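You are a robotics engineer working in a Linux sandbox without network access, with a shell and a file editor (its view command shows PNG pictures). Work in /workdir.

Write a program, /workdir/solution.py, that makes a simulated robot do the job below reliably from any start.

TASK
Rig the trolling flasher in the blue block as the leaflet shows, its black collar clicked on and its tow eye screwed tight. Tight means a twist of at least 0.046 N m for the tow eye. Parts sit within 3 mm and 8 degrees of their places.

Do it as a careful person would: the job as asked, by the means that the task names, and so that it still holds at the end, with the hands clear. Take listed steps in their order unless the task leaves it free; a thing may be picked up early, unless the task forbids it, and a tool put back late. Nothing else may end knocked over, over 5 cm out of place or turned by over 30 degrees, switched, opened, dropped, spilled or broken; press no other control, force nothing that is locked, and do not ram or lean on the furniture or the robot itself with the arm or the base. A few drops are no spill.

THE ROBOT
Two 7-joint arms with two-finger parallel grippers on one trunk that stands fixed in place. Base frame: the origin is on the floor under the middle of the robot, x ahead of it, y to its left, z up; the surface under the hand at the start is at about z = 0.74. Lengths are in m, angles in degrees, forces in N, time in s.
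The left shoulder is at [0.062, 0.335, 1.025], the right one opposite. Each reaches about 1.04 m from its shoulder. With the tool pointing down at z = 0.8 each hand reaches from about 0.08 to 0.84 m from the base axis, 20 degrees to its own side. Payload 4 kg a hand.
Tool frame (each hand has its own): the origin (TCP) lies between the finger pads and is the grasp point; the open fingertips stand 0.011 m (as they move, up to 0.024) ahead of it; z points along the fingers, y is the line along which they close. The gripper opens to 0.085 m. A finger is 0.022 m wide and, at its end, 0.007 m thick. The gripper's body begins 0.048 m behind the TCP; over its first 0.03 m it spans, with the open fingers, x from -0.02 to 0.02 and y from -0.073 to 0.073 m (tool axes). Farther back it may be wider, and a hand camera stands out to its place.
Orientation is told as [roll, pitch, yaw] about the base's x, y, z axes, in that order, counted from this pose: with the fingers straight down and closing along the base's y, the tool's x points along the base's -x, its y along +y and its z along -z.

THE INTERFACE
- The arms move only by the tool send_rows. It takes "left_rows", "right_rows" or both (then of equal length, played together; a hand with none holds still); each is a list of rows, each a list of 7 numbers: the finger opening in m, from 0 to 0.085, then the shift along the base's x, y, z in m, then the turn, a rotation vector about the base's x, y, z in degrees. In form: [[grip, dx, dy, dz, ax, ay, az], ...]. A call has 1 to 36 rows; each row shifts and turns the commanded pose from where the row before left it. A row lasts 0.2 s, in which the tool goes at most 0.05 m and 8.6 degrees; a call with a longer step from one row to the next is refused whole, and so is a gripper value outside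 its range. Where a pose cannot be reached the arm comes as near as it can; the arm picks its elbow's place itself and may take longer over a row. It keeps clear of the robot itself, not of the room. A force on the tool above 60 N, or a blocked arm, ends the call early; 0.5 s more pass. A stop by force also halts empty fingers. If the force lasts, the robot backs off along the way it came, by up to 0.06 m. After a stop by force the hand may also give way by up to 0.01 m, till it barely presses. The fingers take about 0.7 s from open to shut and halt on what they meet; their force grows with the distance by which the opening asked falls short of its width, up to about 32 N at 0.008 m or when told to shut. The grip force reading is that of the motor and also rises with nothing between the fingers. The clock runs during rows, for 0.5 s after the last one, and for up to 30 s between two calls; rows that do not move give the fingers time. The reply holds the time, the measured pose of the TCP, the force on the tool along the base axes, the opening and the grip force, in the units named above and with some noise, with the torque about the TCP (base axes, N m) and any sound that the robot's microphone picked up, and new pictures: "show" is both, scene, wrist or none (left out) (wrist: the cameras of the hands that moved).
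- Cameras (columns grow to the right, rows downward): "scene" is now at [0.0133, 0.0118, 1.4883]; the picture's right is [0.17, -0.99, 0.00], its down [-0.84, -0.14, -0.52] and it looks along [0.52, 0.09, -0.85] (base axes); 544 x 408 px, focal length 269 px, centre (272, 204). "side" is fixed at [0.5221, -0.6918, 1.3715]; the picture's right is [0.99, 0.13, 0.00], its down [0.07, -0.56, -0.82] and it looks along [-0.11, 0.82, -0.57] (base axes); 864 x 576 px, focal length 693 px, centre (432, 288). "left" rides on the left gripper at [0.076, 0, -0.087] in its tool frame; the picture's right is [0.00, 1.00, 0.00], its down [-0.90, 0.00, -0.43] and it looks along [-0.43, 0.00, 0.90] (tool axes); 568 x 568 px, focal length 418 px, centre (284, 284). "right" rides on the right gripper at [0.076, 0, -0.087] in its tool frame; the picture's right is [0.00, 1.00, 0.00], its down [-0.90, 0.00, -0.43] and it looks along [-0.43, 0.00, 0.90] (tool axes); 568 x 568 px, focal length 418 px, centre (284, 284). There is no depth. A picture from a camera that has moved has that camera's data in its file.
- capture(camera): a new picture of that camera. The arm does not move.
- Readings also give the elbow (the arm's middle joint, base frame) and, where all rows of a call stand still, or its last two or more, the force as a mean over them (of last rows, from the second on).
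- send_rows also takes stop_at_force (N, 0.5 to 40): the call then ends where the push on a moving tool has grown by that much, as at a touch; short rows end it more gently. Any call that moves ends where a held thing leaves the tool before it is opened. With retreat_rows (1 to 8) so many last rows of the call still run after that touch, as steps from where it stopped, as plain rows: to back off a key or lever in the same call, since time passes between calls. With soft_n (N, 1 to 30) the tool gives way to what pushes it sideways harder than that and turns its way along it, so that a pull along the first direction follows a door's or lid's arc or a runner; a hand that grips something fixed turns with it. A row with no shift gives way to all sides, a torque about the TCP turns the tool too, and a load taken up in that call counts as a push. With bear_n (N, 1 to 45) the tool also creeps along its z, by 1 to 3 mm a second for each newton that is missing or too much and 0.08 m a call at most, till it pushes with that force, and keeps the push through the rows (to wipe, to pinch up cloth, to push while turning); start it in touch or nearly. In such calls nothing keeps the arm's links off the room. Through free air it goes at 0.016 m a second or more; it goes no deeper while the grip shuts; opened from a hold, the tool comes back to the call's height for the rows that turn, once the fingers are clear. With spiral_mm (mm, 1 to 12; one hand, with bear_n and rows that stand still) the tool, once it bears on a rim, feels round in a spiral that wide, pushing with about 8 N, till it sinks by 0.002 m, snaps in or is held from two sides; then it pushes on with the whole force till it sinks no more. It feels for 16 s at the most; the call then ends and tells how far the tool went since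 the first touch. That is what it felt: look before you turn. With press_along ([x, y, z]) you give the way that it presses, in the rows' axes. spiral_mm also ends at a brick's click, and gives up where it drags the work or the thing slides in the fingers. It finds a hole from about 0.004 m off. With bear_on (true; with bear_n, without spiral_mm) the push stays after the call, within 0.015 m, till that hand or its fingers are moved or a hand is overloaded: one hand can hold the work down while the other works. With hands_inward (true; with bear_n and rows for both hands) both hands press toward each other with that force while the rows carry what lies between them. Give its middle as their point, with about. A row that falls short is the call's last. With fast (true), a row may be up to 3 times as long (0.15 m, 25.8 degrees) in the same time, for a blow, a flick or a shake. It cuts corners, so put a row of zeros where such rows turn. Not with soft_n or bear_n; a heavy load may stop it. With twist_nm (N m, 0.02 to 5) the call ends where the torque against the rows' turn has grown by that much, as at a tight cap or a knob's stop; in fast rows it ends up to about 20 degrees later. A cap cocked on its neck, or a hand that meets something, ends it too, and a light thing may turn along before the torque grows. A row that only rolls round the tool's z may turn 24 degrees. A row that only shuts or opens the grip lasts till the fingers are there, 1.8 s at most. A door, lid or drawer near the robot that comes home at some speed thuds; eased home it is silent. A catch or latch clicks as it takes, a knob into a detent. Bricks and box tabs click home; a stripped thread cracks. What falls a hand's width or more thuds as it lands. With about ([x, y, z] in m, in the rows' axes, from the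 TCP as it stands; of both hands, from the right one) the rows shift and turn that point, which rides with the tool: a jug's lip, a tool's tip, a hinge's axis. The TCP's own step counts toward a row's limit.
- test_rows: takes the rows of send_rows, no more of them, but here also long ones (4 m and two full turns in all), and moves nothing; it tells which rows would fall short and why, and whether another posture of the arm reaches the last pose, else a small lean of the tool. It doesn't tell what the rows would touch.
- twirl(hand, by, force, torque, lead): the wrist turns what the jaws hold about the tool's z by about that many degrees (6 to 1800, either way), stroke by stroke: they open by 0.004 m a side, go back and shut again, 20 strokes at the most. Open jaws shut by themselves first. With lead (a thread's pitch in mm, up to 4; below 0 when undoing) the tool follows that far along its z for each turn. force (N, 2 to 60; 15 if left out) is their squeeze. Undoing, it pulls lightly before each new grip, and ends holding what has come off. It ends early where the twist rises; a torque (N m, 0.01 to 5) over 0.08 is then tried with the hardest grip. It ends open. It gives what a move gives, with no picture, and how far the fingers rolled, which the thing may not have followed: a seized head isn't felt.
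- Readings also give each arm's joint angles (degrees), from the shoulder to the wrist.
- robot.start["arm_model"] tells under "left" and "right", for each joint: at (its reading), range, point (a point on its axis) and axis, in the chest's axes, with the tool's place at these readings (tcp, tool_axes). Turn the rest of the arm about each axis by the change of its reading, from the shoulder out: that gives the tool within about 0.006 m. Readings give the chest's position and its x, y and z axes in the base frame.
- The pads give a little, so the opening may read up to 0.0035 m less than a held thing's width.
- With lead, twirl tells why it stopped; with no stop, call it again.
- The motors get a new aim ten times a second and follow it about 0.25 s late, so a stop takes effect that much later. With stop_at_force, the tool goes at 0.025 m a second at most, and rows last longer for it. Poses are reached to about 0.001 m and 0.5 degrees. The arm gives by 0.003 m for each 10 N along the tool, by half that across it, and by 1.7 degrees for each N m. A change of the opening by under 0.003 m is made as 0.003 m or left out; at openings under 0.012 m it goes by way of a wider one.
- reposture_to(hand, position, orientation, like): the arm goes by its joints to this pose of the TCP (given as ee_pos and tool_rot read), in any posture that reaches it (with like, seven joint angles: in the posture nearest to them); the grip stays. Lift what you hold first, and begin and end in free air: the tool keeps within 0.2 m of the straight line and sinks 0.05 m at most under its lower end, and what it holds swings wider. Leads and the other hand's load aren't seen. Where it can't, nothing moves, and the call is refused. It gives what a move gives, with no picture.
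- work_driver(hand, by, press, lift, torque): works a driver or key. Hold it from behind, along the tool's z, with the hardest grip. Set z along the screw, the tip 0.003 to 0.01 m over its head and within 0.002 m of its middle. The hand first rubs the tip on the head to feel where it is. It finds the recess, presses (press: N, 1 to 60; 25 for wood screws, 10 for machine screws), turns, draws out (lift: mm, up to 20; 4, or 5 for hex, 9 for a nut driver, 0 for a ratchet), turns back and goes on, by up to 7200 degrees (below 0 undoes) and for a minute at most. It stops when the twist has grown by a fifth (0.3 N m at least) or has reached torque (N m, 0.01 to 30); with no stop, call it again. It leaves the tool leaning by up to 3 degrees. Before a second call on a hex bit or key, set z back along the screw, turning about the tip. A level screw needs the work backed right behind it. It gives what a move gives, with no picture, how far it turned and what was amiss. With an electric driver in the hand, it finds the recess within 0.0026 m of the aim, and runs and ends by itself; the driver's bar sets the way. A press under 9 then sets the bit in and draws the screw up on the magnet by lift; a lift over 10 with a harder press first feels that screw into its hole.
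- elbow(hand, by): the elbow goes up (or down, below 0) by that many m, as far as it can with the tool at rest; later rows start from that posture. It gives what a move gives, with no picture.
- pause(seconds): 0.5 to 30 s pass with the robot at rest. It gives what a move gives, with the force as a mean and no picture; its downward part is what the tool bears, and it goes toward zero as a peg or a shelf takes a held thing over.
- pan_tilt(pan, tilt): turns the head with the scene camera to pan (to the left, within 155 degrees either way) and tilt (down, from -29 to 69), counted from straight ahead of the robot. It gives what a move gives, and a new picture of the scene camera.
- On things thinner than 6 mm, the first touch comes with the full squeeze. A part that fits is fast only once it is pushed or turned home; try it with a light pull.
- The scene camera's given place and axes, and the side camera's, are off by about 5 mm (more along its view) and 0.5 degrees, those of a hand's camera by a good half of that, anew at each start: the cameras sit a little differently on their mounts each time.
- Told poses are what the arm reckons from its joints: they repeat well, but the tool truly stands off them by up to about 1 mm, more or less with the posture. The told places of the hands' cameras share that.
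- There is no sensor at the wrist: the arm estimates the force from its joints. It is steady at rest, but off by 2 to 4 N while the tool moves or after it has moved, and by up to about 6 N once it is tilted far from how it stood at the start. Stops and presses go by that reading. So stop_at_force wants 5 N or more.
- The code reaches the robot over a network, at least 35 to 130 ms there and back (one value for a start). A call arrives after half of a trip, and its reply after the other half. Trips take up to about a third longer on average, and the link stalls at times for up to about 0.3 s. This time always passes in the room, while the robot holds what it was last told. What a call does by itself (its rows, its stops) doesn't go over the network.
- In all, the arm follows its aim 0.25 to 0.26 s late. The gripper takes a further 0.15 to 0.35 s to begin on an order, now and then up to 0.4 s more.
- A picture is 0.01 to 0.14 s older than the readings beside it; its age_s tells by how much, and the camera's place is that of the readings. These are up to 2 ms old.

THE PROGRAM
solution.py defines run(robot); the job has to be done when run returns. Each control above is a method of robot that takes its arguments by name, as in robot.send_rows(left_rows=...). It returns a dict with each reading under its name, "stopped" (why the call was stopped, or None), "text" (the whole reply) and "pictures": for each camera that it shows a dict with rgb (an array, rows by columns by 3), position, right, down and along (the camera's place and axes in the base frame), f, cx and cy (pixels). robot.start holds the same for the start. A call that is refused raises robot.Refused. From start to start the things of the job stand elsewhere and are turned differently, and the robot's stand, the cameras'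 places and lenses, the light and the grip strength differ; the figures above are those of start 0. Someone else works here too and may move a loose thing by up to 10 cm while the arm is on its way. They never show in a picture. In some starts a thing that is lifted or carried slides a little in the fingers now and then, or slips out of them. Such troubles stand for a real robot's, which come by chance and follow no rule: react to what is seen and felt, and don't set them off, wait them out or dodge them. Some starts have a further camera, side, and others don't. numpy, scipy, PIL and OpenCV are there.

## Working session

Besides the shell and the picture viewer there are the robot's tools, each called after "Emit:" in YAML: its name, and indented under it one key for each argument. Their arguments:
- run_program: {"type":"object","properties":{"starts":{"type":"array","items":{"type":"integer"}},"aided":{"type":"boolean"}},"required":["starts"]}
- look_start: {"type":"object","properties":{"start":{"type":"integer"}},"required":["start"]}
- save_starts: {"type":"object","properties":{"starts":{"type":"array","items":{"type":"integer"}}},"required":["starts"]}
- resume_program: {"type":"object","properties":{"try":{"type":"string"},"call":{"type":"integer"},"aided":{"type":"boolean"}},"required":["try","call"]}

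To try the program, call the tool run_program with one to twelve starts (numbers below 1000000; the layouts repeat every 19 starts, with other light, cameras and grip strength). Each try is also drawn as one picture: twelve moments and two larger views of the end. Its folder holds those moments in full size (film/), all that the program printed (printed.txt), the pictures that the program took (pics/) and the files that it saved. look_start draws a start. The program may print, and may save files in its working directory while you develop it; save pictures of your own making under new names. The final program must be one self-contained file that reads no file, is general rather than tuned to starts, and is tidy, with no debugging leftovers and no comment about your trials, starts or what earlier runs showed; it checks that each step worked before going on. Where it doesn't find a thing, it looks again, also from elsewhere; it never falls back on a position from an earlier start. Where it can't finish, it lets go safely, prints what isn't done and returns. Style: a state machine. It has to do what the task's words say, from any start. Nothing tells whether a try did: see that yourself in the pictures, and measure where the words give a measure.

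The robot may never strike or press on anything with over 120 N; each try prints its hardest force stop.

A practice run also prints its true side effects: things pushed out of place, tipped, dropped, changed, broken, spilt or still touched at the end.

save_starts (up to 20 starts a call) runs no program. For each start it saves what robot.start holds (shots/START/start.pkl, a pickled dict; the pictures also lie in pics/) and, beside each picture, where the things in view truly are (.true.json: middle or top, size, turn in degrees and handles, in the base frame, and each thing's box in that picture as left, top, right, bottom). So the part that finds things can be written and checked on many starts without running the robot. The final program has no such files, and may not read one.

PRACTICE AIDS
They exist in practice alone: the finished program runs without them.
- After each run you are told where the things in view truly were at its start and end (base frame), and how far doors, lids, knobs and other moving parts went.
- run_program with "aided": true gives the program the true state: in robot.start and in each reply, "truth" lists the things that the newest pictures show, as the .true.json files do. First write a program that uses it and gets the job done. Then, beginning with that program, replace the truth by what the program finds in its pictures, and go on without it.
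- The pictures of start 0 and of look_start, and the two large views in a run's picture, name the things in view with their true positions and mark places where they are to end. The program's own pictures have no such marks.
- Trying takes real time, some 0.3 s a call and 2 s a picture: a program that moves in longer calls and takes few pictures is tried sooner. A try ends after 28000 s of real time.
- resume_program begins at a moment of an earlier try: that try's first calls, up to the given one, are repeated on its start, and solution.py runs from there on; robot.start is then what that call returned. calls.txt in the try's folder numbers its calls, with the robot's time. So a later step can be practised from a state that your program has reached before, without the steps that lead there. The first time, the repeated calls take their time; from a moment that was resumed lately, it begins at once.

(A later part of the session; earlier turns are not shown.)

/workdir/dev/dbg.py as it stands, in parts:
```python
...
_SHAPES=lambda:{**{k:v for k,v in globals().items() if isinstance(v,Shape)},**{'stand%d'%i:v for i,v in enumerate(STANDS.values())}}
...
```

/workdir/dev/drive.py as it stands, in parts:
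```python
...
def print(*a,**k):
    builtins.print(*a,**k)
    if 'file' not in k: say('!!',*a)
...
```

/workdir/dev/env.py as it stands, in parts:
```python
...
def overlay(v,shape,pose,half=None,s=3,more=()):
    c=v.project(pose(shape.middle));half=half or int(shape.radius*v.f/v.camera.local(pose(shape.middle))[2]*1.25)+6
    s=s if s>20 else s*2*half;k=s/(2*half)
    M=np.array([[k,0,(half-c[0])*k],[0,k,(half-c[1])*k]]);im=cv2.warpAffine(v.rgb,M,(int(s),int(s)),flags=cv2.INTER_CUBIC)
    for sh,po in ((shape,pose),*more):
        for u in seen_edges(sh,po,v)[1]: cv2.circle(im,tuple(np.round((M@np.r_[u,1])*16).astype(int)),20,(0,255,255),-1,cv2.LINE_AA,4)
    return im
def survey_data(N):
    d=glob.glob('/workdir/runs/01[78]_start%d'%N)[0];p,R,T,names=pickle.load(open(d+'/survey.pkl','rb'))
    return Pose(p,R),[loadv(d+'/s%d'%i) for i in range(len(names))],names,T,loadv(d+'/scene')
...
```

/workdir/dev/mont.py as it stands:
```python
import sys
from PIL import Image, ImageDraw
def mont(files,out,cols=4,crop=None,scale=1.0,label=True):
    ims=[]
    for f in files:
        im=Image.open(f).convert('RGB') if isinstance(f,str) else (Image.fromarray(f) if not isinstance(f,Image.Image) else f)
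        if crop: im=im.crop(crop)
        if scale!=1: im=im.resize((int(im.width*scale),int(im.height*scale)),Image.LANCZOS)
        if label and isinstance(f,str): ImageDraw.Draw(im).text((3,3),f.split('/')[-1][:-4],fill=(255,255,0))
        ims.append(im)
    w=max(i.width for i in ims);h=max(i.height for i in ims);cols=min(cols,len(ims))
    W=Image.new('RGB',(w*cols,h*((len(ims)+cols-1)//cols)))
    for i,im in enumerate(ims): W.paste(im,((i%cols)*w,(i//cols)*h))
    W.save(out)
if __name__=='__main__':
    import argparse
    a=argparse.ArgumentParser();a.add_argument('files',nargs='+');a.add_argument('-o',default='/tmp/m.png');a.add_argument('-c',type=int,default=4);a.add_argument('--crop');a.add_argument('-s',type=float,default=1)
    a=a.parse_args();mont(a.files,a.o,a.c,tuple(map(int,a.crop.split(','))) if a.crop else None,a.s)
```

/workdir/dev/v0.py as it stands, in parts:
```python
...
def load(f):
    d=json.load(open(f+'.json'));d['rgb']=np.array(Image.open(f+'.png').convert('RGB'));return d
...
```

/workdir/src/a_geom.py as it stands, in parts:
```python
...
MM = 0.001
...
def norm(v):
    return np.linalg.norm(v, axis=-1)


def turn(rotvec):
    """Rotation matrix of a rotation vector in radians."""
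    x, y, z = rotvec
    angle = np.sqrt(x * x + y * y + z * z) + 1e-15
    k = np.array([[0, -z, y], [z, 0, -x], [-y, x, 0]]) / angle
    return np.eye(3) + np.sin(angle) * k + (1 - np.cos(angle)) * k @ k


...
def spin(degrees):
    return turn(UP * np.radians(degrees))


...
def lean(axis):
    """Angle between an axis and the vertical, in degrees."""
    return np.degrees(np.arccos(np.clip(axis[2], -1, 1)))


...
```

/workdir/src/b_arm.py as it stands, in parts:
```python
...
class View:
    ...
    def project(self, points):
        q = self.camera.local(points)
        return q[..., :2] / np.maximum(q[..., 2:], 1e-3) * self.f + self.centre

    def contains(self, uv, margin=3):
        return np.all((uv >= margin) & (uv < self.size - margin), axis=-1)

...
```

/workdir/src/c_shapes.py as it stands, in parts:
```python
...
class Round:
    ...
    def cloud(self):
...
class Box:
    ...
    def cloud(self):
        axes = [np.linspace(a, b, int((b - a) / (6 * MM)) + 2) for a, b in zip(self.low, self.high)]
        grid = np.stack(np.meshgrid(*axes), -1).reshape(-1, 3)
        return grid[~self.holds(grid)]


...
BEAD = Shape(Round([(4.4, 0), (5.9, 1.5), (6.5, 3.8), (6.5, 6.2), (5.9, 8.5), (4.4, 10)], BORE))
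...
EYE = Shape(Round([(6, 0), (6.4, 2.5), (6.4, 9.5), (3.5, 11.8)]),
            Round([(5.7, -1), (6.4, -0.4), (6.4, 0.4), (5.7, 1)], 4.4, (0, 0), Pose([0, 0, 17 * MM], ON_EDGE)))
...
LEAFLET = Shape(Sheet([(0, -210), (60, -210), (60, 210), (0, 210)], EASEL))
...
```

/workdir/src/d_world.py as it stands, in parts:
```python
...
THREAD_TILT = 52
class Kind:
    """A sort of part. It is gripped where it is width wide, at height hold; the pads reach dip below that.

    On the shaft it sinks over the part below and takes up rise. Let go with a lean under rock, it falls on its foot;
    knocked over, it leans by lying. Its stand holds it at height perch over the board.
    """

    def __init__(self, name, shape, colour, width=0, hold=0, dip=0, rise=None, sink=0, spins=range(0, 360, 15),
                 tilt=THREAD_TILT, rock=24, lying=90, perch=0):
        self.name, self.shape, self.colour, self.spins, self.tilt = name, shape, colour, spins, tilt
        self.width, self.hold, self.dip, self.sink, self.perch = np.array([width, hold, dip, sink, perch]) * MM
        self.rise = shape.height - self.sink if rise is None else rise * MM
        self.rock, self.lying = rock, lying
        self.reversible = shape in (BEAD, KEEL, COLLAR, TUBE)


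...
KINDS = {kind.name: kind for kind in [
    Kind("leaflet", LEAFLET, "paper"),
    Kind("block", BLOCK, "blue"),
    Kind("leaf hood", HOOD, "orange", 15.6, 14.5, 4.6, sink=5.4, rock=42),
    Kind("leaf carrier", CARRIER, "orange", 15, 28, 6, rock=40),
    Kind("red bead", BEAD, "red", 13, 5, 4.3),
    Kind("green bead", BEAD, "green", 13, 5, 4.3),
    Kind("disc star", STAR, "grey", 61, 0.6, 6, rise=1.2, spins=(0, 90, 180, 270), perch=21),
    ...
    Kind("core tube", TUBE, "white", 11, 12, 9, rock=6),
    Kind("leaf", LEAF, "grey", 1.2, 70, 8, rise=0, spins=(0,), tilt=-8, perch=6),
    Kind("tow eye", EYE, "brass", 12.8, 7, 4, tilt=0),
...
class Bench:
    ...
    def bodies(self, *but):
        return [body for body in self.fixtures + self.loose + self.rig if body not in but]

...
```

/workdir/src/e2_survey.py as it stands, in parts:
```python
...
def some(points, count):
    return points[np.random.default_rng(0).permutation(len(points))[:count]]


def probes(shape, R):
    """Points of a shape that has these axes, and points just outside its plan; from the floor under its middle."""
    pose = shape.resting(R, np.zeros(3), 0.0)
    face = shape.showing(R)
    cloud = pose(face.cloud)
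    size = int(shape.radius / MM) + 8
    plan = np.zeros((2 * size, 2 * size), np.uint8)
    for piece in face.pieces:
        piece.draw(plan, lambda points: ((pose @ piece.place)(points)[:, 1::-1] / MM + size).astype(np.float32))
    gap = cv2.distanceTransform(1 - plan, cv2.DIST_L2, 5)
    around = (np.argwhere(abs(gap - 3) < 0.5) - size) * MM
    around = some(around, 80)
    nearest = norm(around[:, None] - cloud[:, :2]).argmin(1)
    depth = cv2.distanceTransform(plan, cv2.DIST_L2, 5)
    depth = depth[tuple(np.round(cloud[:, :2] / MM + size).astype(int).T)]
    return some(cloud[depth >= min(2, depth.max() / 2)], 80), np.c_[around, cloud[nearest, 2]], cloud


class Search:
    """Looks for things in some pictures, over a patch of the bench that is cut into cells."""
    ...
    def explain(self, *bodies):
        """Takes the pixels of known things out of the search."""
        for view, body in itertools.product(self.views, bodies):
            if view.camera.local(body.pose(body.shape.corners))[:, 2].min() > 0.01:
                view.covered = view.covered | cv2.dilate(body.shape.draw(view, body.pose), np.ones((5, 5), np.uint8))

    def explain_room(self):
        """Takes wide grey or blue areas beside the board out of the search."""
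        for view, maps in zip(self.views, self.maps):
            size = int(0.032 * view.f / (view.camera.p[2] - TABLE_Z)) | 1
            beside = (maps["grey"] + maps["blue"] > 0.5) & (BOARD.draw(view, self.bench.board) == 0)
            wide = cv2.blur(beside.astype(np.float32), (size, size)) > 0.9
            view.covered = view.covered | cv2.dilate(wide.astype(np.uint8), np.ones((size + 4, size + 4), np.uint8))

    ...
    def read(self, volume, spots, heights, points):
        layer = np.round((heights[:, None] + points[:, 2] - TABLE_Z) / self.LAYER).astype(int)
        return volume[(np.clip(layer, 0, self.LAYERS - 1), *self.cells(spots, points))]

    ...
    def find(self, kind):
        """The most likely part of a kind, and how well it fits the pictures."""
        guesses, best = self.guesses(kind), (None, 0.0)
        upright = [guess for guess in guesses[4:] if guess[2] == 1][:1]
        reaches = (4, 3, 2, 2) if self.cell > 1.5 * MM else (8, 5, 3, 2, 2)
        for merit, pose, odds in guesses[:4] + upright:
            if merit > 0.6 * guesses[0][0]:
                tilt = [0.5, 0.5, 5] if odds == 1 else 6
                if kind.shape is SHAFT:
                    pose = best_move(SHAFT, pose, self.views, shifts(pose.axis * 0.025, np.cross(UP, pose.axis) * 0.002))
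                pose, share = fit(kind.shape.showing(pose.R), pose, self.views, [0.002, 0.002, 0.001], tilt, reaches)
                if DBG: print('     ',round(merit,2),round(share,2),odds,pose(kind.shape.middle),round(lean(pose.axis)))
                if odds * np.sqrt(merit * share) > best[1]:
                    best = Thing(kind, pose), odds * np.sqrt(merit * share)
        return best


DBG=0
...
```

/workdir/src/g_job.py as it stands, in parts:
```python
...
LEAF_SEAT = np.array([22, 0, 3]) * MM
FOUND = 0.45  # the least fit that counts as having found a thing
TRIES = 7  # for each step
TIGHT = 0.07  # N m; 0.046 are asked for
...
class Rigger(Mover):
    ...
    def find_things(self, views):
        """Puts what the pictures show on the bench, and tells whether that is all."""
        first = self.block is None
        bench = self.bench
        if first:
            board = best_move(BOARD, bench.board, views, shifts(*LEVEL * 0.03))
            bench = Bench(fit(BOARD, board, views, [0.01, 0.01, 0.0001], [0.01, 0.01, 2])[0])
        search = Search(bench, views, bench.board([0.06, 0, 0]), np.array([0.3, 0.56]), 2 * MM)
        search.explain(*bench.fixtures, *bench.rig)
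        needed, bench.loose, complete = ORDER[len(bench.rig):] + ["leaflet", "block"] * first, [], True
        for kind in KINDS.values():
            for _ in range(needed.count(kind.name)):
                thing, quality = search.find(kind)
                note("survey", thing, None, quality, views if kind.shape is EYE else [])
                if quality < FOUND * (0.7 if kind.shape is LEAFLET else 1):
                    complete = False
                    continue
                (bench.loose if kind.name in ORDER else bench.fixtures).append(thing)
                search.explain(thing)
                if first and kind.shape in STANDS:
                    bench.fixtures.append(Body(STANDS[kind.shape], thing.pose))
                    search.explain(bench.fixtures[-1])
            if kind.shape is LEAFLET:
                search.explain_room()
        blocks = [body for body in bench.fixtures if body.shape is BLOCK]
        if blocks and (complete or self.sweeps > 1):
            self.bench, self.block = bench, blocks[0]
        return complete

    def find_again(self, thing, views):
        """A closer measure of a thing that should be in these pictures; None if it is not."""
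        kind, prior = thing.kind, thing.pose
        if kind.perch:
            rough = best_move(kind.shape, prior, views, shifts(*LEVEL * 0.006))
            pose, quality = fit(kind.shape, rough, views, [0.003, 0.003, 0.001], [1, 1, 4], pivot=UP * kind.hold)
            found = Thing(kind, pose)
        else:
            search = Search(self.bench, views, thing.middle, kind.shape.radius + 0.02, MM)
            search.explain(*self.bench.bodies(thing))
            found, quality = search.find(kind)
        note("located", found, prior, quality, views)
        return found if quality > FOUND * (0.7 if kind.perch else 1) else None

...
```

```bash
cd /workdir && for f in dbg drive env tsurvey show kinsim kinlib fake; do echo "=== $f"; cat dev/$f.py; done; ls dev runs
```

```text
=== dbg


# ---- development helpers
import pickle, os, io
np.set_printoptions(precision=4,suppress=True,linewidth=160)
def say(*a):
    print(*a,file=open('log.txt','a'))
def keep(view,name):
    cv2.imwrite(name+'.png',view.rgb[...,::-1])
    pickle.dump(dict(f=view.f,cx=view.centre[0]+.5,cy=view.centre[1]+.5,cam=(view.camera.p,view.camera.R),tool=None if view.tool is None else (view.tool.p,view.tool.R),opening=view.opening),open(name+'.pkl','wb'))
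def loadv(name):
    name=name[:-4] if name[-4:] in('.png','.pkl') else name
    d=pickle.load(open(name+'.pkl','rb'));d['rgb']=cv2.imread(name+'.png')[...,::-1].copy()
    return View(d,Pose(*d['cam']),d['tool'] and Pose(*d['tool']),d['opening'])
_n=[0]
def note(tag,thing,prior,share,views):
    _n[0]+=1
    if thing is None:
        say('#%03d'%_n[0],tag,'NOTHING')
        for i,v in enumerate(views): keep(v,'v%03d%s_%s_nothing'%(_n[0],'abcdefghijklmnopqrstuvwxyz'[i],tag))
        return
    k=thing.kind;h=UP*k.hold
    d='' if prior is None else 'd %s rot %s'%(np.round((thing.pose(h)-prior(h))/MM,1),np.round(np.degrees(rotvec(thing.pose.R@prior.R.T)),1))
    say('#%03d'%_n[0],tag,k.name,np.round(thing.pose(h),4),'lean %.1f yaw %.1f'%(lean(thing.pose.axis),thing.pose.yaw),d,'share %.3f'%share)
    for i,v in enumerate(views):
        name='v%03d%s_%s_%s'%(_n[0],'abcdefghijklmnopqrstuvwxyz'[i],tag.replace(' ',''),k.name.replace(' ',''))
        keep(v,name);pickle.dump((k.name,thing.pose.p,thing.pose.R,None if prior is None else (prior.p,prior.R)),open(name+'.fit','wb'))
def log(a,tag='',tgt=None):
    r=a.reply;n=a.name
    say('   ',tag,n[0],'t',r['t'],np.round(a.pose.p,4),np.round(hand_angles(a.pose.R)).astype(int),'F',r[n+'_force'],'o',r[n+'_opening'],'' if tgt is None else np.round((a.pose.p-tgt.p)*1000,1),(r.get('stopped') or '')[:40],extra(r))
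def extra(r):
    return ' | '.join(l for l in r.get('text','').splitlines() if not l.startswith(('t:','left_','right_','chest','head pan','stopped','hardest')) and 'joints allow' not in l)[:200]
class Counted:
    def __init__(s,robot,n=0): s._r=robot;s.n=n;s.start=robot.start;s.Refused=robot.Refused
    def __getattr__(s,k):
        f=getattr(s._r,k)
        def g(**kw):
            try: r=f(**kw)
            except s.Refused as e:
                say('    [REFUSED %s]'%k,str(e)[:300],{a:np.round(b,2).tolist() if isinstance(b,list) else b for a,b in kw.items() if 'rows' not in a});raise
            s.n+=1
            if k in('send_rows','reposture_to','elbow','twirl'):
                pickle.dump((s.n,k,kw,{a:b for a,b in r.items() if a not in('pictures','truth')}),open('moves.log','ab'))
                if r['stopped'] and 'as much as was asked' not in r['stopped']: say('    [STOP %d]'%s.n,r['stopped'][:200],r['left_elbow'],r['right_elbow'])
                if 'heard' in r['text']: say('    [%d t=%s]'%(s.n,r['t']),[l for l in r['text'].splitlines() if 'heard' in l])
            return r
        return g
_SHAPES=lambda:{**{k:v for k,v in globals().items() if isinstance(v,Shape)},**{'stand%d'%i:v for i,v in enumerate(STANDS.values())}}
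class _P(pickle.Pickler):
    def persistent_id(s,o):
        if isinstance(o,Counted): return ('robot',)
        if isinstance(o,Kind) and o.name in KINDS: return ('kind',o.name)
        if isinstance(o,Shape):
            for k,v in _SHAPES().items():
                if v is o: return ('s',k)
        if isinstance(o,type) and globals().get(o.__name__) is o: return ('g',o.__name__)
def checkpoint(job,state):
    if state is None: return
    job._state=state.__name__;job._n=_n[0]
    for a in job.arms: a.reply={k:v for k,v in a.reply.items() if k not in('pictures','truth','arm_model')}
    _P(open('ck_%04d.st'%job.robot.n,'wb')).dump(job)
    say('== ck',job.robot.n,state.__name__,len(job.rig),job.part and job.part.kind.name,'t',max(a.reply['t'] for a in job.arms))
    if len(job.rig)>=UNTIL: raise SystemExit
def load_state(path,robot):
    class U(pickle.Unpickler):
        def persistent_load(s,i): return robot if i[0]=='robot' else KINDS[i[1]] if i[0]=='kind' else _SHAPES()[i[1]] if i[0]=='s' else globals()[i[1]]
    job=U(open(path,'rb')).load();_n[0]=job._n
    return job,getattr(job,job._state)
UNTIL=99
=== drive

import builtins
def print(*a,**k):
    builtins.print(*a,**k)
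    if 'file' not in k: say('!!',*a)
def run(robot):
    robot=Counted(robot)
    if RESUME:
        robot.n=int(RESUME[-7:-3]);job,state=load_state(RESUME,robot);job.get_bearings=state
    else: job=Rigger(robot)
    try: job.run()
    except SystemExit: pass
=== env
import sys,glob
sys.path.insert(0,'/workdir/dev')
for _f in sorted(glob.glob('/workdir/src/*.py')): exec(compile(open(_f).read(),_f,'exec'))
exec(open('/workdir/dev/dbg.py').read())
from mont import mont
def section(v,c,half=22,z0=-3,z1=25,s=14,normal=None):
    """picture on the upright plane through c that faces the camera; c=(x,y,zbase)"""
    c=np.array(c,float);d=unit((c-v.camera.p)*[1,1,0]) if normal is None else normal;e=np.cross(d,UP)
    X,Z=np.meshgrid(np.arange(-half*s,half*s+1)/s,np.arange(z1*s,z0*s-1,-1)/s)
    im=cv2.remap(v.rgb,*v.project(c+X[...,None]*MM*e+Z[...,None]*MM*UP).astype(np.float32).transpose(2,0,1),cv2.INTER_CUBIC)
    im=(255*(im/255.)**0.75).astype(np.uint8).copy()
    for x in range(-half//5*5+5,half+1,5):
        for z in range(0,z1+1,5): cv2.circle(im,(int((x+half)*s),int((z1-z)*s)),1,(0,255,255) if x and z else (255,0,255),-1)
    return im
def plan_view(v,c,half=22,s=10):
    c=np.array(c,float);X,Y=np.meshgrid(np.arange(-half*s,half*s+1)/s,np.arange(half*s,-half*s-1,-1)/s)
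    im=cv2.remap(v.rgb,*v.project(c+np.dstack([X,Y,0*X])*MM).astype(np.float32).transpose(2,0,1),cv2.INTER_CUBIC)
    im=(255*(im/255.)**0.75).astype(np.uint8).copy()
    for x in range(-half//5*5+5,half+1,5):
        for z in range(-half//5*5+5,half+1,5): cv2.circle(im,(int((x+half)*s),int((half-z)*s)),1,(0,255,255) if x and z else (255,0,255),-1)
    return im
def overlay(v,shape,pose,half=None,s=3,more=()):
    c=v.project(pose(shape.middle));half=half or int(shape.radius*v.f/v.camera.local(pose(shape.middle))[2]*1.25)+6
    s=s if s>20 else s*2*half;k=s/(2*half)
    M=np.array([[k,0,(half-c[0])*k],[0,k,(half-c[1])*k]]);im=cv2.warpAffine(v.rgb,M,(int(s),int(s)),flags=cv2.INTER_CUBIC)
    for sh,po in ((shape,pose),*more):
        for u in seen_edges(sh,po,v)[1]: cv2.circle(im,tuple(np.round((M@np.r_[u,1])*16).astype(int)),20,(0,255,255),-1,cv2.LINE_AA,4)
    return im
def survey_data(N):
    d=glob.glob('/workdir/runs/01[78]_start%d'%N)[0];p,R,T,names=pickle.load(open(d+'/survey.pkl','rb'))
    return Pose(p,R),[loadv(d+'/s%d'%i) for i in range(len(names))],names,T,loadv(d+'/scene')
NAMES={'green rig bead':'green bead','red rig bead':'red bead','rotor leaf':'leaf','flasher shaft':'shaft','star collar':'collar'}
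def true_things(T):
    out=[];seen=[]
    for t in T:
        k=KINDS[NAMES.get(t['name'],t['name'])];R=spin(t['yaw'])
        if any(n==k.name and norm(np.array(c)-t['centre'])<.005 for n,c in seen): continue
        seen.append((k.name,t['centre']))
        if k.name=='shaft': R=np.array([[0,0,1],[-1,0,0],[0,-1,0.]]).T
        th=Thing(k,Pose(np.array(t['centre'])-R@k.shape.middle,R));th.tilt=t['tilt'];out.append(th)
    S=[t for t in out if t.kind.name=='shaft'][0].middle.copy();S[2]=BOARD_Z
    th=Thing(KINDS['block'],Pose(S+[0.076,-0.014,0],spin(90)));th.tilt=0
    return out+[th],S
=== tsurvey
exec(open('/workdir/dev/env.py').read())
import time
class R:
    def __init__(s,N): s.start=pickle.load(open('/workdir/shots/%d/start.pkl'%N,'rb'))
for N in map(int,sys.argv[1:]):
    t0=time.time();B,V,names,T,sc=survey_data(N);TT,S=true_things(T)
    job=Rigger(R(N));job.bench=Bench(B);out=[]
    def note(tag,th,prior,q,views):
        k=th.kind.name;tr=[t for t in TT if t.kind.name==k];e='';out.append(q)
        if tr: t=min(tr,key=lambda t:norm(t.middle-th.middle));e='%s tilt %d'%(np.round((th.middle-t.middle)/MM,1),t.tilt)
        bad=q<.45 or (tr and (norm(th.middle-t.middle)>.0035 or abs(min(lean(th.pose.axis),180-lean(th.pose.axis))-min(t.tilt,180-t.tilt))>8 or k=='shaft' and th.pose.axis[1]>0))
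        if bad: print('%-13s q %.2f'%(k,q),np.round(th.middle,3),'lean %.0f yaw %.0f'%(lean(th.pose.axis),th.pose.yaw),e)
    ok=job.find_things(V);b=job.bench
    job.robot=Counted.__new__(Counted);_P(open('/workdir/dev/bench%d.st'%N,'wb')).dump(b)
    fp=''
    if os.environ.get('FP'):
        s=Search(b,V,b.board([0.06,0,0]),np.array([.3,.56]),2*MM);s.explain(*b.bodies());s.explain_room()
        fp=' '.join('%.2f'%s.find(k)[1] for k in list(KINDS.values())[2:])
    print('==',N,ok,round(time.time()-t0),' '.join('%.2f'%q for q in out),'|',fp,flush=True)
=== show
"""show.py RUN glob... : overlays of noted fits"""
exec(open('/workdir/dev/env.py').read())
import argparse
a=argparse.ArgumentParser();a.add_argument('run');a.add_argument('pats',nargs='+');a.add_argument('-c',type=int,default=6);a.add_argument('-s',type=int,default=300);a.add_argument('-f',action='store_true');a.add_argument('-z',type=float,default=1)
a=a.parse_args();d=glob.glob('/workdir/runs/%s_*'%a.run.zfill(3))[0]
fs=[f for p in a.pats for f in sorted(glob.glob(d+'/v*%s*.fit'%p))];ims=[]
for f in fs:
    n,p,R,_=pickle.load(open(f,'rb'));v=loadv(f[:-4]);P=Pose(p,R)
    if '_held_' in f: v=v.in_hand()
    sh=Shape(Rod(150,222.5)) if n=='rod' else KINDS[n].shape
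    if a.f:
        im=v.rgb.copy()
        for u in seen_edges(sh,P,v)[1]: cv2.circle(im,tuple(np.round(u*16).astype(int)),10,(0,255,255),-1,cv2.LINE_AA,4)
        im=cv2.resize(im,(a.s,a.s),interpolation=cv2.INTER_AREA)
    else:
        if n=='rod': sh.middle=UP*.21;sh.radius=.02
        im=overlay(v,sh,P,s=a.s,half=int(a.z*(min(260,sh.radius*v.f/v.camera.local(P(sh.middle))[2]*1.25)+8)))
    cv2.putText(im,os.path.basename(f)[1:-4],(2,12),0,.42,(255,255,0),1,cv2.LINE_AA);ims.append(im)
mont(ims,'/tmp/m.png',a.c)
=== kinsim
exec(open('/workdir/dev/kinlib.py').read())
for N in map(int,sys.argv[1:]):
    t0=time.time();r=Sim(N);job=r.job=Rigger(r);job.bench=fake_bench(N);job.block=[t for t in job.bench.things if t.kind.name=='block'][0]
    state=job.next_part;LOG.clear();n=0
    try:
        while state and n<120:
            if state==job.next_part and len(job.rig)<18: LOG.append('| '+ORDER[len(job.rig)][:7]+':')
            state=state();n+=1
    except Trouble as e: LOG.append('\n  TROUBLE %s in %s'%(e,state.__name__))
    print(N,'%.0fs hops %d'%(time.time()-t0,r.hops),' '.join(LOG).replace('shut ','').replace('seat ','>'),flush=True)
=== kinlib
"""offline kinematic test of the planner: kinsim.py layouts..."""
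exec(open('/workdir/dev/env.py').read());exec(open('/workdir/dev/fake.py').read())
import time
class Sim:
    class Refused(Exception): pass
    def __init__(s,N):
        s.start=pickle.load(open('/workdir/shots/%d/start.pkl'%N,'rb'));s.ch={n:Chain(s.start,n) for n in('left','right')}
        s.q={n:np.array(s.start[n+'_joint angles']) for n in s.ch};s.p={n:s.ch[n].forward(s.q[n])[0] for n in s.ch};s.o={n:.085 for n in s.ch};s.hops=0
    def reply(s):
        r=dict(stopped=None,text='',t=0)
        for n in s.ch:
            r[n+'_ee_pos']=s.p[n].p;r[n+'_tool_rot']=Rotation.from_matrix(s.p[n].R@FINGERS_DOWN).as_euler('xyz',degrees=True)
            r[n+'_opening']=s.o[n];r[n+'_force']=[0,0,0];r[n+'_joint angles']=s.q[n]
        return r
    def send_rows(s,**kw):
        for n in s.ch:
            for row in kw.get(n+'_rows',[]):
                g=s.p[n].nudged(np.r_[row[1:4],np.radians(row[4:])])
                for p in spread([s.p[n],g])[1:]:
                    q=s.ch[n].solve(s.q[n],p,12)
                    if q is None or np.any(abs(q)>s.ch[n].limits[:,1]): print('   !! row fails',n,s.q[n].round(),p.p);raise Trouble('row')
                    s.q[n]=q
                s.p[n]=g;s.o[n]=row[0] if row[0]>0 else s.job.grasp.width
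        return s.reply()
    def reposture_to(s,hand,position,orientation,like):
        p=Pose(position,Rotation.from_euler('xyz',orientation,degrees=True).as_matrix()@FINGERS_DOWN)
        q=s.ch[hand].solve(np.array(like),p,20);s.hops+=1
        z=min(s.ch[hand].forward(e)[0].p[2] for e in np.linspace(s.q[hand],q,9))
        if z<min(p.p[2],s.p[hand].p[2])-.05: print('   !! sinks');raise s.Refused()
        s.q[hand]=q;s.p[hand]=p;return s.reply()
class V:
    def in_hand(s): return s
def _look(self,*poses,**kw): self.move(*poses,rest=1,**kw);return V()
Arm.look=_look
fit=lambda shape,pose,*a,**k:(pose,1.0)
best_move=lambda shape,pose,*a,**k:pose
note=lambda *a:None
LOG=[]
def log(a,tag='',tgt=None):
    if tag in('shut','seat','in','set down','on tip') or tag.startswith('turned'):
        az,t=hand_angles(a.pose.R);LOG.append('%s %s(%d,%d)'%(tag,a.name[0],az,t))
=== fake

def fake_bench(N):
    import json
    T={}
    for c in ('side','scene','left','right'):
        f='/workdir/shots/%d/pics/000_%s.true.json'%(N,c)
        if os.path.exists(f):
            for t in json.load(open(f))['things']: T[(t['name'],tuple(t['centre']))]=t
    T=list(T.values())
    S=np.array([t['centre'] for t in T if t['name']=='flasher shaft'][0]);S[2]=BOARD_Z
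    b=Bench(Pose(S+[0.035,-0.014,0]),[0.15,0.38])
    names={'green rig bead':'green bead','red rig bead':'red bead','rotor leaf':'leaf','flasher shaft':'shaft'}
    for t in T:
        k=KINDS[names.get(t['name'],t['name'])];R=spin(t['yaw'])
        if k.name=='shaft': R=np.array([[0,0,1],[-1,0,0],[0,-1,0.]]).T
        elif t['tilt']>5: R=R@turn([np.radians(t['tilt']),0,0])
        b.things.append(Thing(k,Pose(np.array(t['centre'])-R@k.shape.middle,R)))
    b.things.append(Thing(KINDS['block'],Pose(S+[0.076,-0.014,0],spin(90))))
    if N==0:
        b.things.append(Thing(KINDS['collar'],Pose([0.361,0.366,0.758])))
        R=spin(155)@turn([0,np.pi/2,0])@spin(90)
        b.things.append(Thing(KINDS['tow eye'],EYE.resting(R,np.array([0.603,-0.163,0]),BOARD_Z)))
    else:
        rng=np.random.default_rng(N)
        for nm in ('collar','tow eye'):
            while 1:
                p=b.board(np.r_[rng.uniform(-1,1,2)*(b.half-.02),0])
                if norm(b.cloud()[:,:2]-p[:2]).min()>.04: break
            R=np.eye(3) if nm=='collar' else spin(rng.uniform(0,360))@turn([0,np.pi/2,0])
            b.things.append(Thing(KINDS[nm],KINDS[nm].shape.resting(R,p,BOARD_Z)))
    b.fixtures.append(S+[0.235,0,0]+Sheet([(-120,0),(120,0),(120,260),(-120,260)],Pose()).cloud()@(spin(-90)@turn([np.radians(68),0,0])).T)
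    for y in (0.021,-0.049): b.fixtures.append(S+[0,y,0]+Box((-12,-7,0),(12,7,20)).cloud())
    b.fixtures.append(S+[0.111,0,0]+Box((-16,-350,0),(16,-183,22)).cloud())
    return b
dev:
bench0.st
bench1.st
bench10.st
bench11.st
bench12.st
bench13.st
bench14.st
bench15.st
bench16.st
bench17.st
bench18.st
bench2.st
bench3.st
bench4.st
bench5.st
bench6.st
bench7.st
bench8.st
bench9.st
collect.py
dbg.py
drive.py
e1.py
e2.py
e3.py
e4.py
e5.py
e6.py
e7.py
env.py
fake.py
kin.py
kinlib.py
kinsim.py
lib0.py
mont.py
show.py
tri.py
tsurvey.py
v0.py

runs:
002_start0
003_start0
004_start0
005_start0
006_start0
007_start0
008_start0
009_start0
010_start0
011_start0
012_start0
013_start0
014_start0
015_start0
016_start0
016_start3
016_start6
016_start7
017_start0
017_start1
017_start10
017_start11
017_start2
017_start3
017_start4
017_start5
017_start6
017_start7
017_start8
017_start9
018_start12
018_start13
018_start14
018_start15
018_start16
018_start17
018_start18
```

```bash
cd /workdir && python3 - <<'E'
import re
s=open('src/e2_survey.py').read()
s=s.replace("                if DBG: print('     ',round(merit,2),round(share,2),odds,pose(kind.shape.middle),round(lean(pose.axis)))\n","").replace("DBG=0\n","")
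open('src/e2_survey.py','w').write(s)
s=open('src/g_job.py').read()
s=s.replace("if quality < FOUND * (0.7 if kind.shape is LEAFLET else 1):","if quality < kind.sure:")
s=s.replace("return found if quality > FOUND * (0.7 if kind.perch else 1) else None","return found if quality > 0.8 * kind.sure else None")
s=s.replace("FOUND = 0.45  # the least fit that counts as having found a thing\n","")
open('src/g_job.py','w').write(s)
s=open('src/d_world.py').read()
s=s.replace("tilt=THREAD_TILT, rock=24, lying=90, perch=0):","tilt=THREAD_TILT, rock=24, lying=90, perch=0, sure=0.45):")
s=s.replace("self.rock, self.lying = rock, lying","self.rock, self.lying, self.sure = rock, lying, sure")
s=s.replace("Its stand holds it at height perch over the board.","Its stand holds it at height perch over the board. A fit of sure finds it.")
s=s.replace('Kind("leaflet", LEAFLET, "paper")','Kind("leaflet", LEAFLET, "paper", sure=0.3)')
s=s.replace('tilt=-8, perch=6)','tilt=-8, perch=6, sure=0.32)')
s=s.replace('Kind("green bead", BEAD, "green", 13, 5, 4.3)','Kind("green bead", BEAD, "green", 13, 5, 4.3, sure=0.57)')
open('src/d_world.py','w').write(s)
E
cat > dev/teye.py <<'E'
exec(open('/workdir/dev/env.py').read())
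class R:
    def __init__(s,N): s.start=pickle.load(open('/workdir/shots/%d/start.pkl'%N,'rb'))
def loadb(N):
    class U(pickle.Unpickler):
        def persistent_load(s,i): return None if i[0]=='robot' else KINDS[i[1]] if i[0]=='kind' else _SHAPES()[i[1]] if i[0]=='s' else globals()[i[1]]
    return U(open('/workdir/dev/bench%d.st'%N,'rb')).load()
if __name__=='__main__':
  ims=[]
  for N in map(int,sys.argv[1:]):
    B,V,names,T,sc=survey_data(N);b=loadb(N)
    e=[t for t in b.loose if t.shape is EYE]
    if not e: print(N,'none');continue
    e=e[0];vs=sorted([v for v in V if v.contains(v.project(e.middle),10)],key=lambda v:norm(v.project(e.middle)-v.centre))[:1]
    for v in vs:
        im=overlay(v,EYE,e.pose,s=240,half=24);cv2.putText(im,str(N),(2,14),0,.5,(255,255,0),1);ims.append(im)
  mont(ims,'/tmp/m.png',5)
E
(python3 dev/tsurvey.py 1 10 > /tmp/a.txt &  python3 dev/tsurvey.py 12 17 > /tmp/b.txt; wait); cat /tmp/a.txt /tmp/b.txt; python3 dev/teye.py $(seq 0 18)
```

```text
red bead      q 0.69 [ 0.646 -0.237  0.745] lean 91 yaw -47 [-2.1  1.1  0.2] tilt 0
leaf          q 0.44 [ 0.558 -0.266  0.804] lean 0 yaw -1 [-2.9 -0.6  0.1] tilt 1
== 1 True 28 0.49 0.68 0.79 0.71 0.69 0.68 0.74 0.74 0.81 0.69 0.80 0.66 0.84 0.67 0.56 0.59 0.52 0.44 0.67 0.71 | 
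leaf          q 0.45 [ 0.56  -0.214  0.804] lean 0 yaw -0 [-1.3  1.1 -0.5] tilt 1
== 10 True 30 0.45 0.69 0.82 0.73 0.75 0.70 0.85 0.82 0.84 0.78 0.80 0.67 0.86 0.73 0.62 0.60 0.57 0.45 0.80 0.83 | 
leaf          q 0.44 [ 0.509 -0.215  0.804] lean 0 yaw -4 [-2.1  0.2 -0. ] tilt 1
== 12 True 30 0.51 0.68 0.78 0.69 0.69 0.60 0.78 0.84 0.80 0.71 0.79 0.62 0.77 0.69 0.59 0.56 0.55 0.44 0.67 0.79 | 
keel weight   q 0.63 [0.291 0.104 0.766] lean 87 yaw 29 [-0.3 -0.6  0.4] tilt 0
leaf          q 0.43 [ 0.51  -0.264  0.804] lean 0 yaw 1 [-0.8  0.9  0.1] tilt 1
== 17 True 30 0.46 0.69 0.82 0.66 0.84 0.74 0.84 0.83 0.82 0.78 0.76 0.65 0.63 0.73 0.59 0.60 0.58 0.43 0.78 0.82 | 
```

View /tmp/m.png

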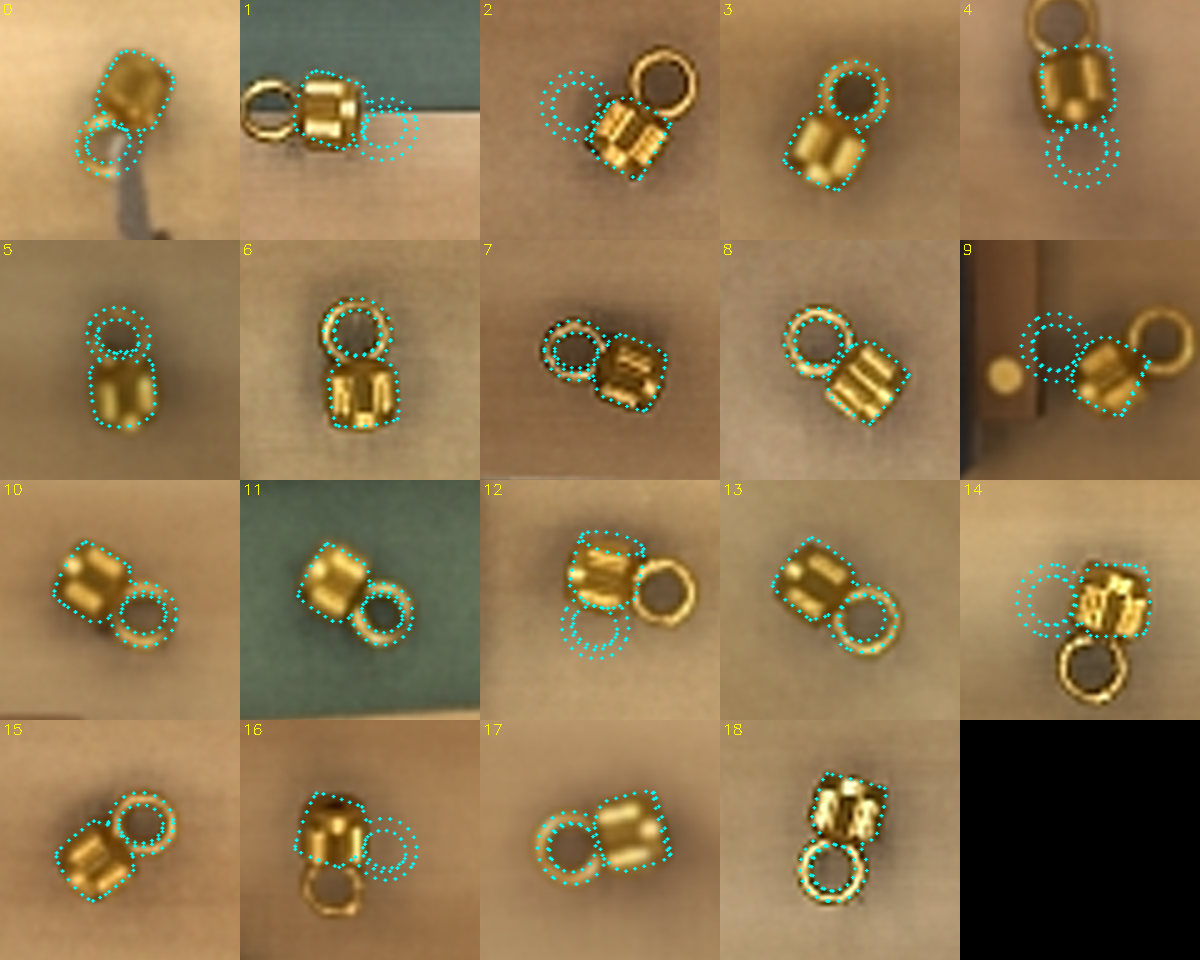

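```bash
cd /workdir && python3 - <<'E'
s=open('src/e2_survey.py').read()
s=s.replace("""    depth = depth[tuple(np.round(cloud[:, :2] / MM + size).astype(int).T)]
    return some(cloud[depth >= min(2, depth.max() / 2)], 80), np.c_[around, cloud[nearest, 2]], cloud
""","""    core = (depth > 0) & (depth >= np.minimum(2, cv2.dilate(depth, np.ones((5, 5))) / 2))
    return some(cloud[core[tuple(np.round(cloud[:, :2] / MM + size).astype(int).T)]], 80), np.c_[around, cloud[nearest, 2]], cloud
""")
open('src/e2_survey.py','w').write(s)
E
cat > dev/teye2.py <<'E'
exec(open('/workdir/dev/teye.py').read().split("if __name__")[0])
import time
ims=[]
for N in map(int,sys.argv[1:]):
    B,V,names,T,sc=survey_data(N);b=loadb(N);t0=time.time()
    old=[t for t in b.loose if t.shape is EYE]
    s=Search(b,V,b.board([0.06,0,0]),np.array([.3,.56]),2*MM);s.explain(*b.bodies(*old));s.explain_room()
    e,q=s.find(KINDS['tow eye']);s.explain(e);fp=s.find(KINDS['tow eye'])[1]
    print(N,'%.2f %.2f'%(q,fp),round(time.time()-t0),end=' | ')
    v=sorted([v for v in V if v.contains(v.project(e.middle),10)],key=lambda v:norm(v.project(e.middle)-v.centre))[0]
    im=overlay(v,EYE,e.pose,s=200,half=24);cv2.putText(im,str(N),(2,14),0,.5,(255,255,0),1);ims.append(im)
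mont(ims,'/tmp/m.png',7)
E
python3 dev/teye2.py $(seq 0 18); python3 -c "
exec(open('/workdir/dev/env.py').read())
i,a,c=probes(EYE,turn([0,np.pi/2,0])@spin(90));print(len(i),(i[:,0]>0.0).sum(),len(c))"
```

```text
0 0.78 0.21 3 | 1 0.70 0.25 2 | 2 0.76 0.00 2 | 3 0.74 0.20 3 | 4 0.65 0.48 3 | 5 0.71 0.00 2 | 6 0.76 0.22 3 | 7 0.74 0.00 2 | 8 0.82 0.00 2 | 9 0.76 0.21 3 | 10 0.78 0.00 2 | 11 0.73 0.00 2 | 12 0.71 0.00 2 | 13 0.77 0.00 3 | 14 0.72 0.24 3 | 15 0.77 0.00 2 | 16 0.76 0.00 2 | 17 0.75 0.00 2 | 18 0.76 0.17 3 | 32 16 59
```

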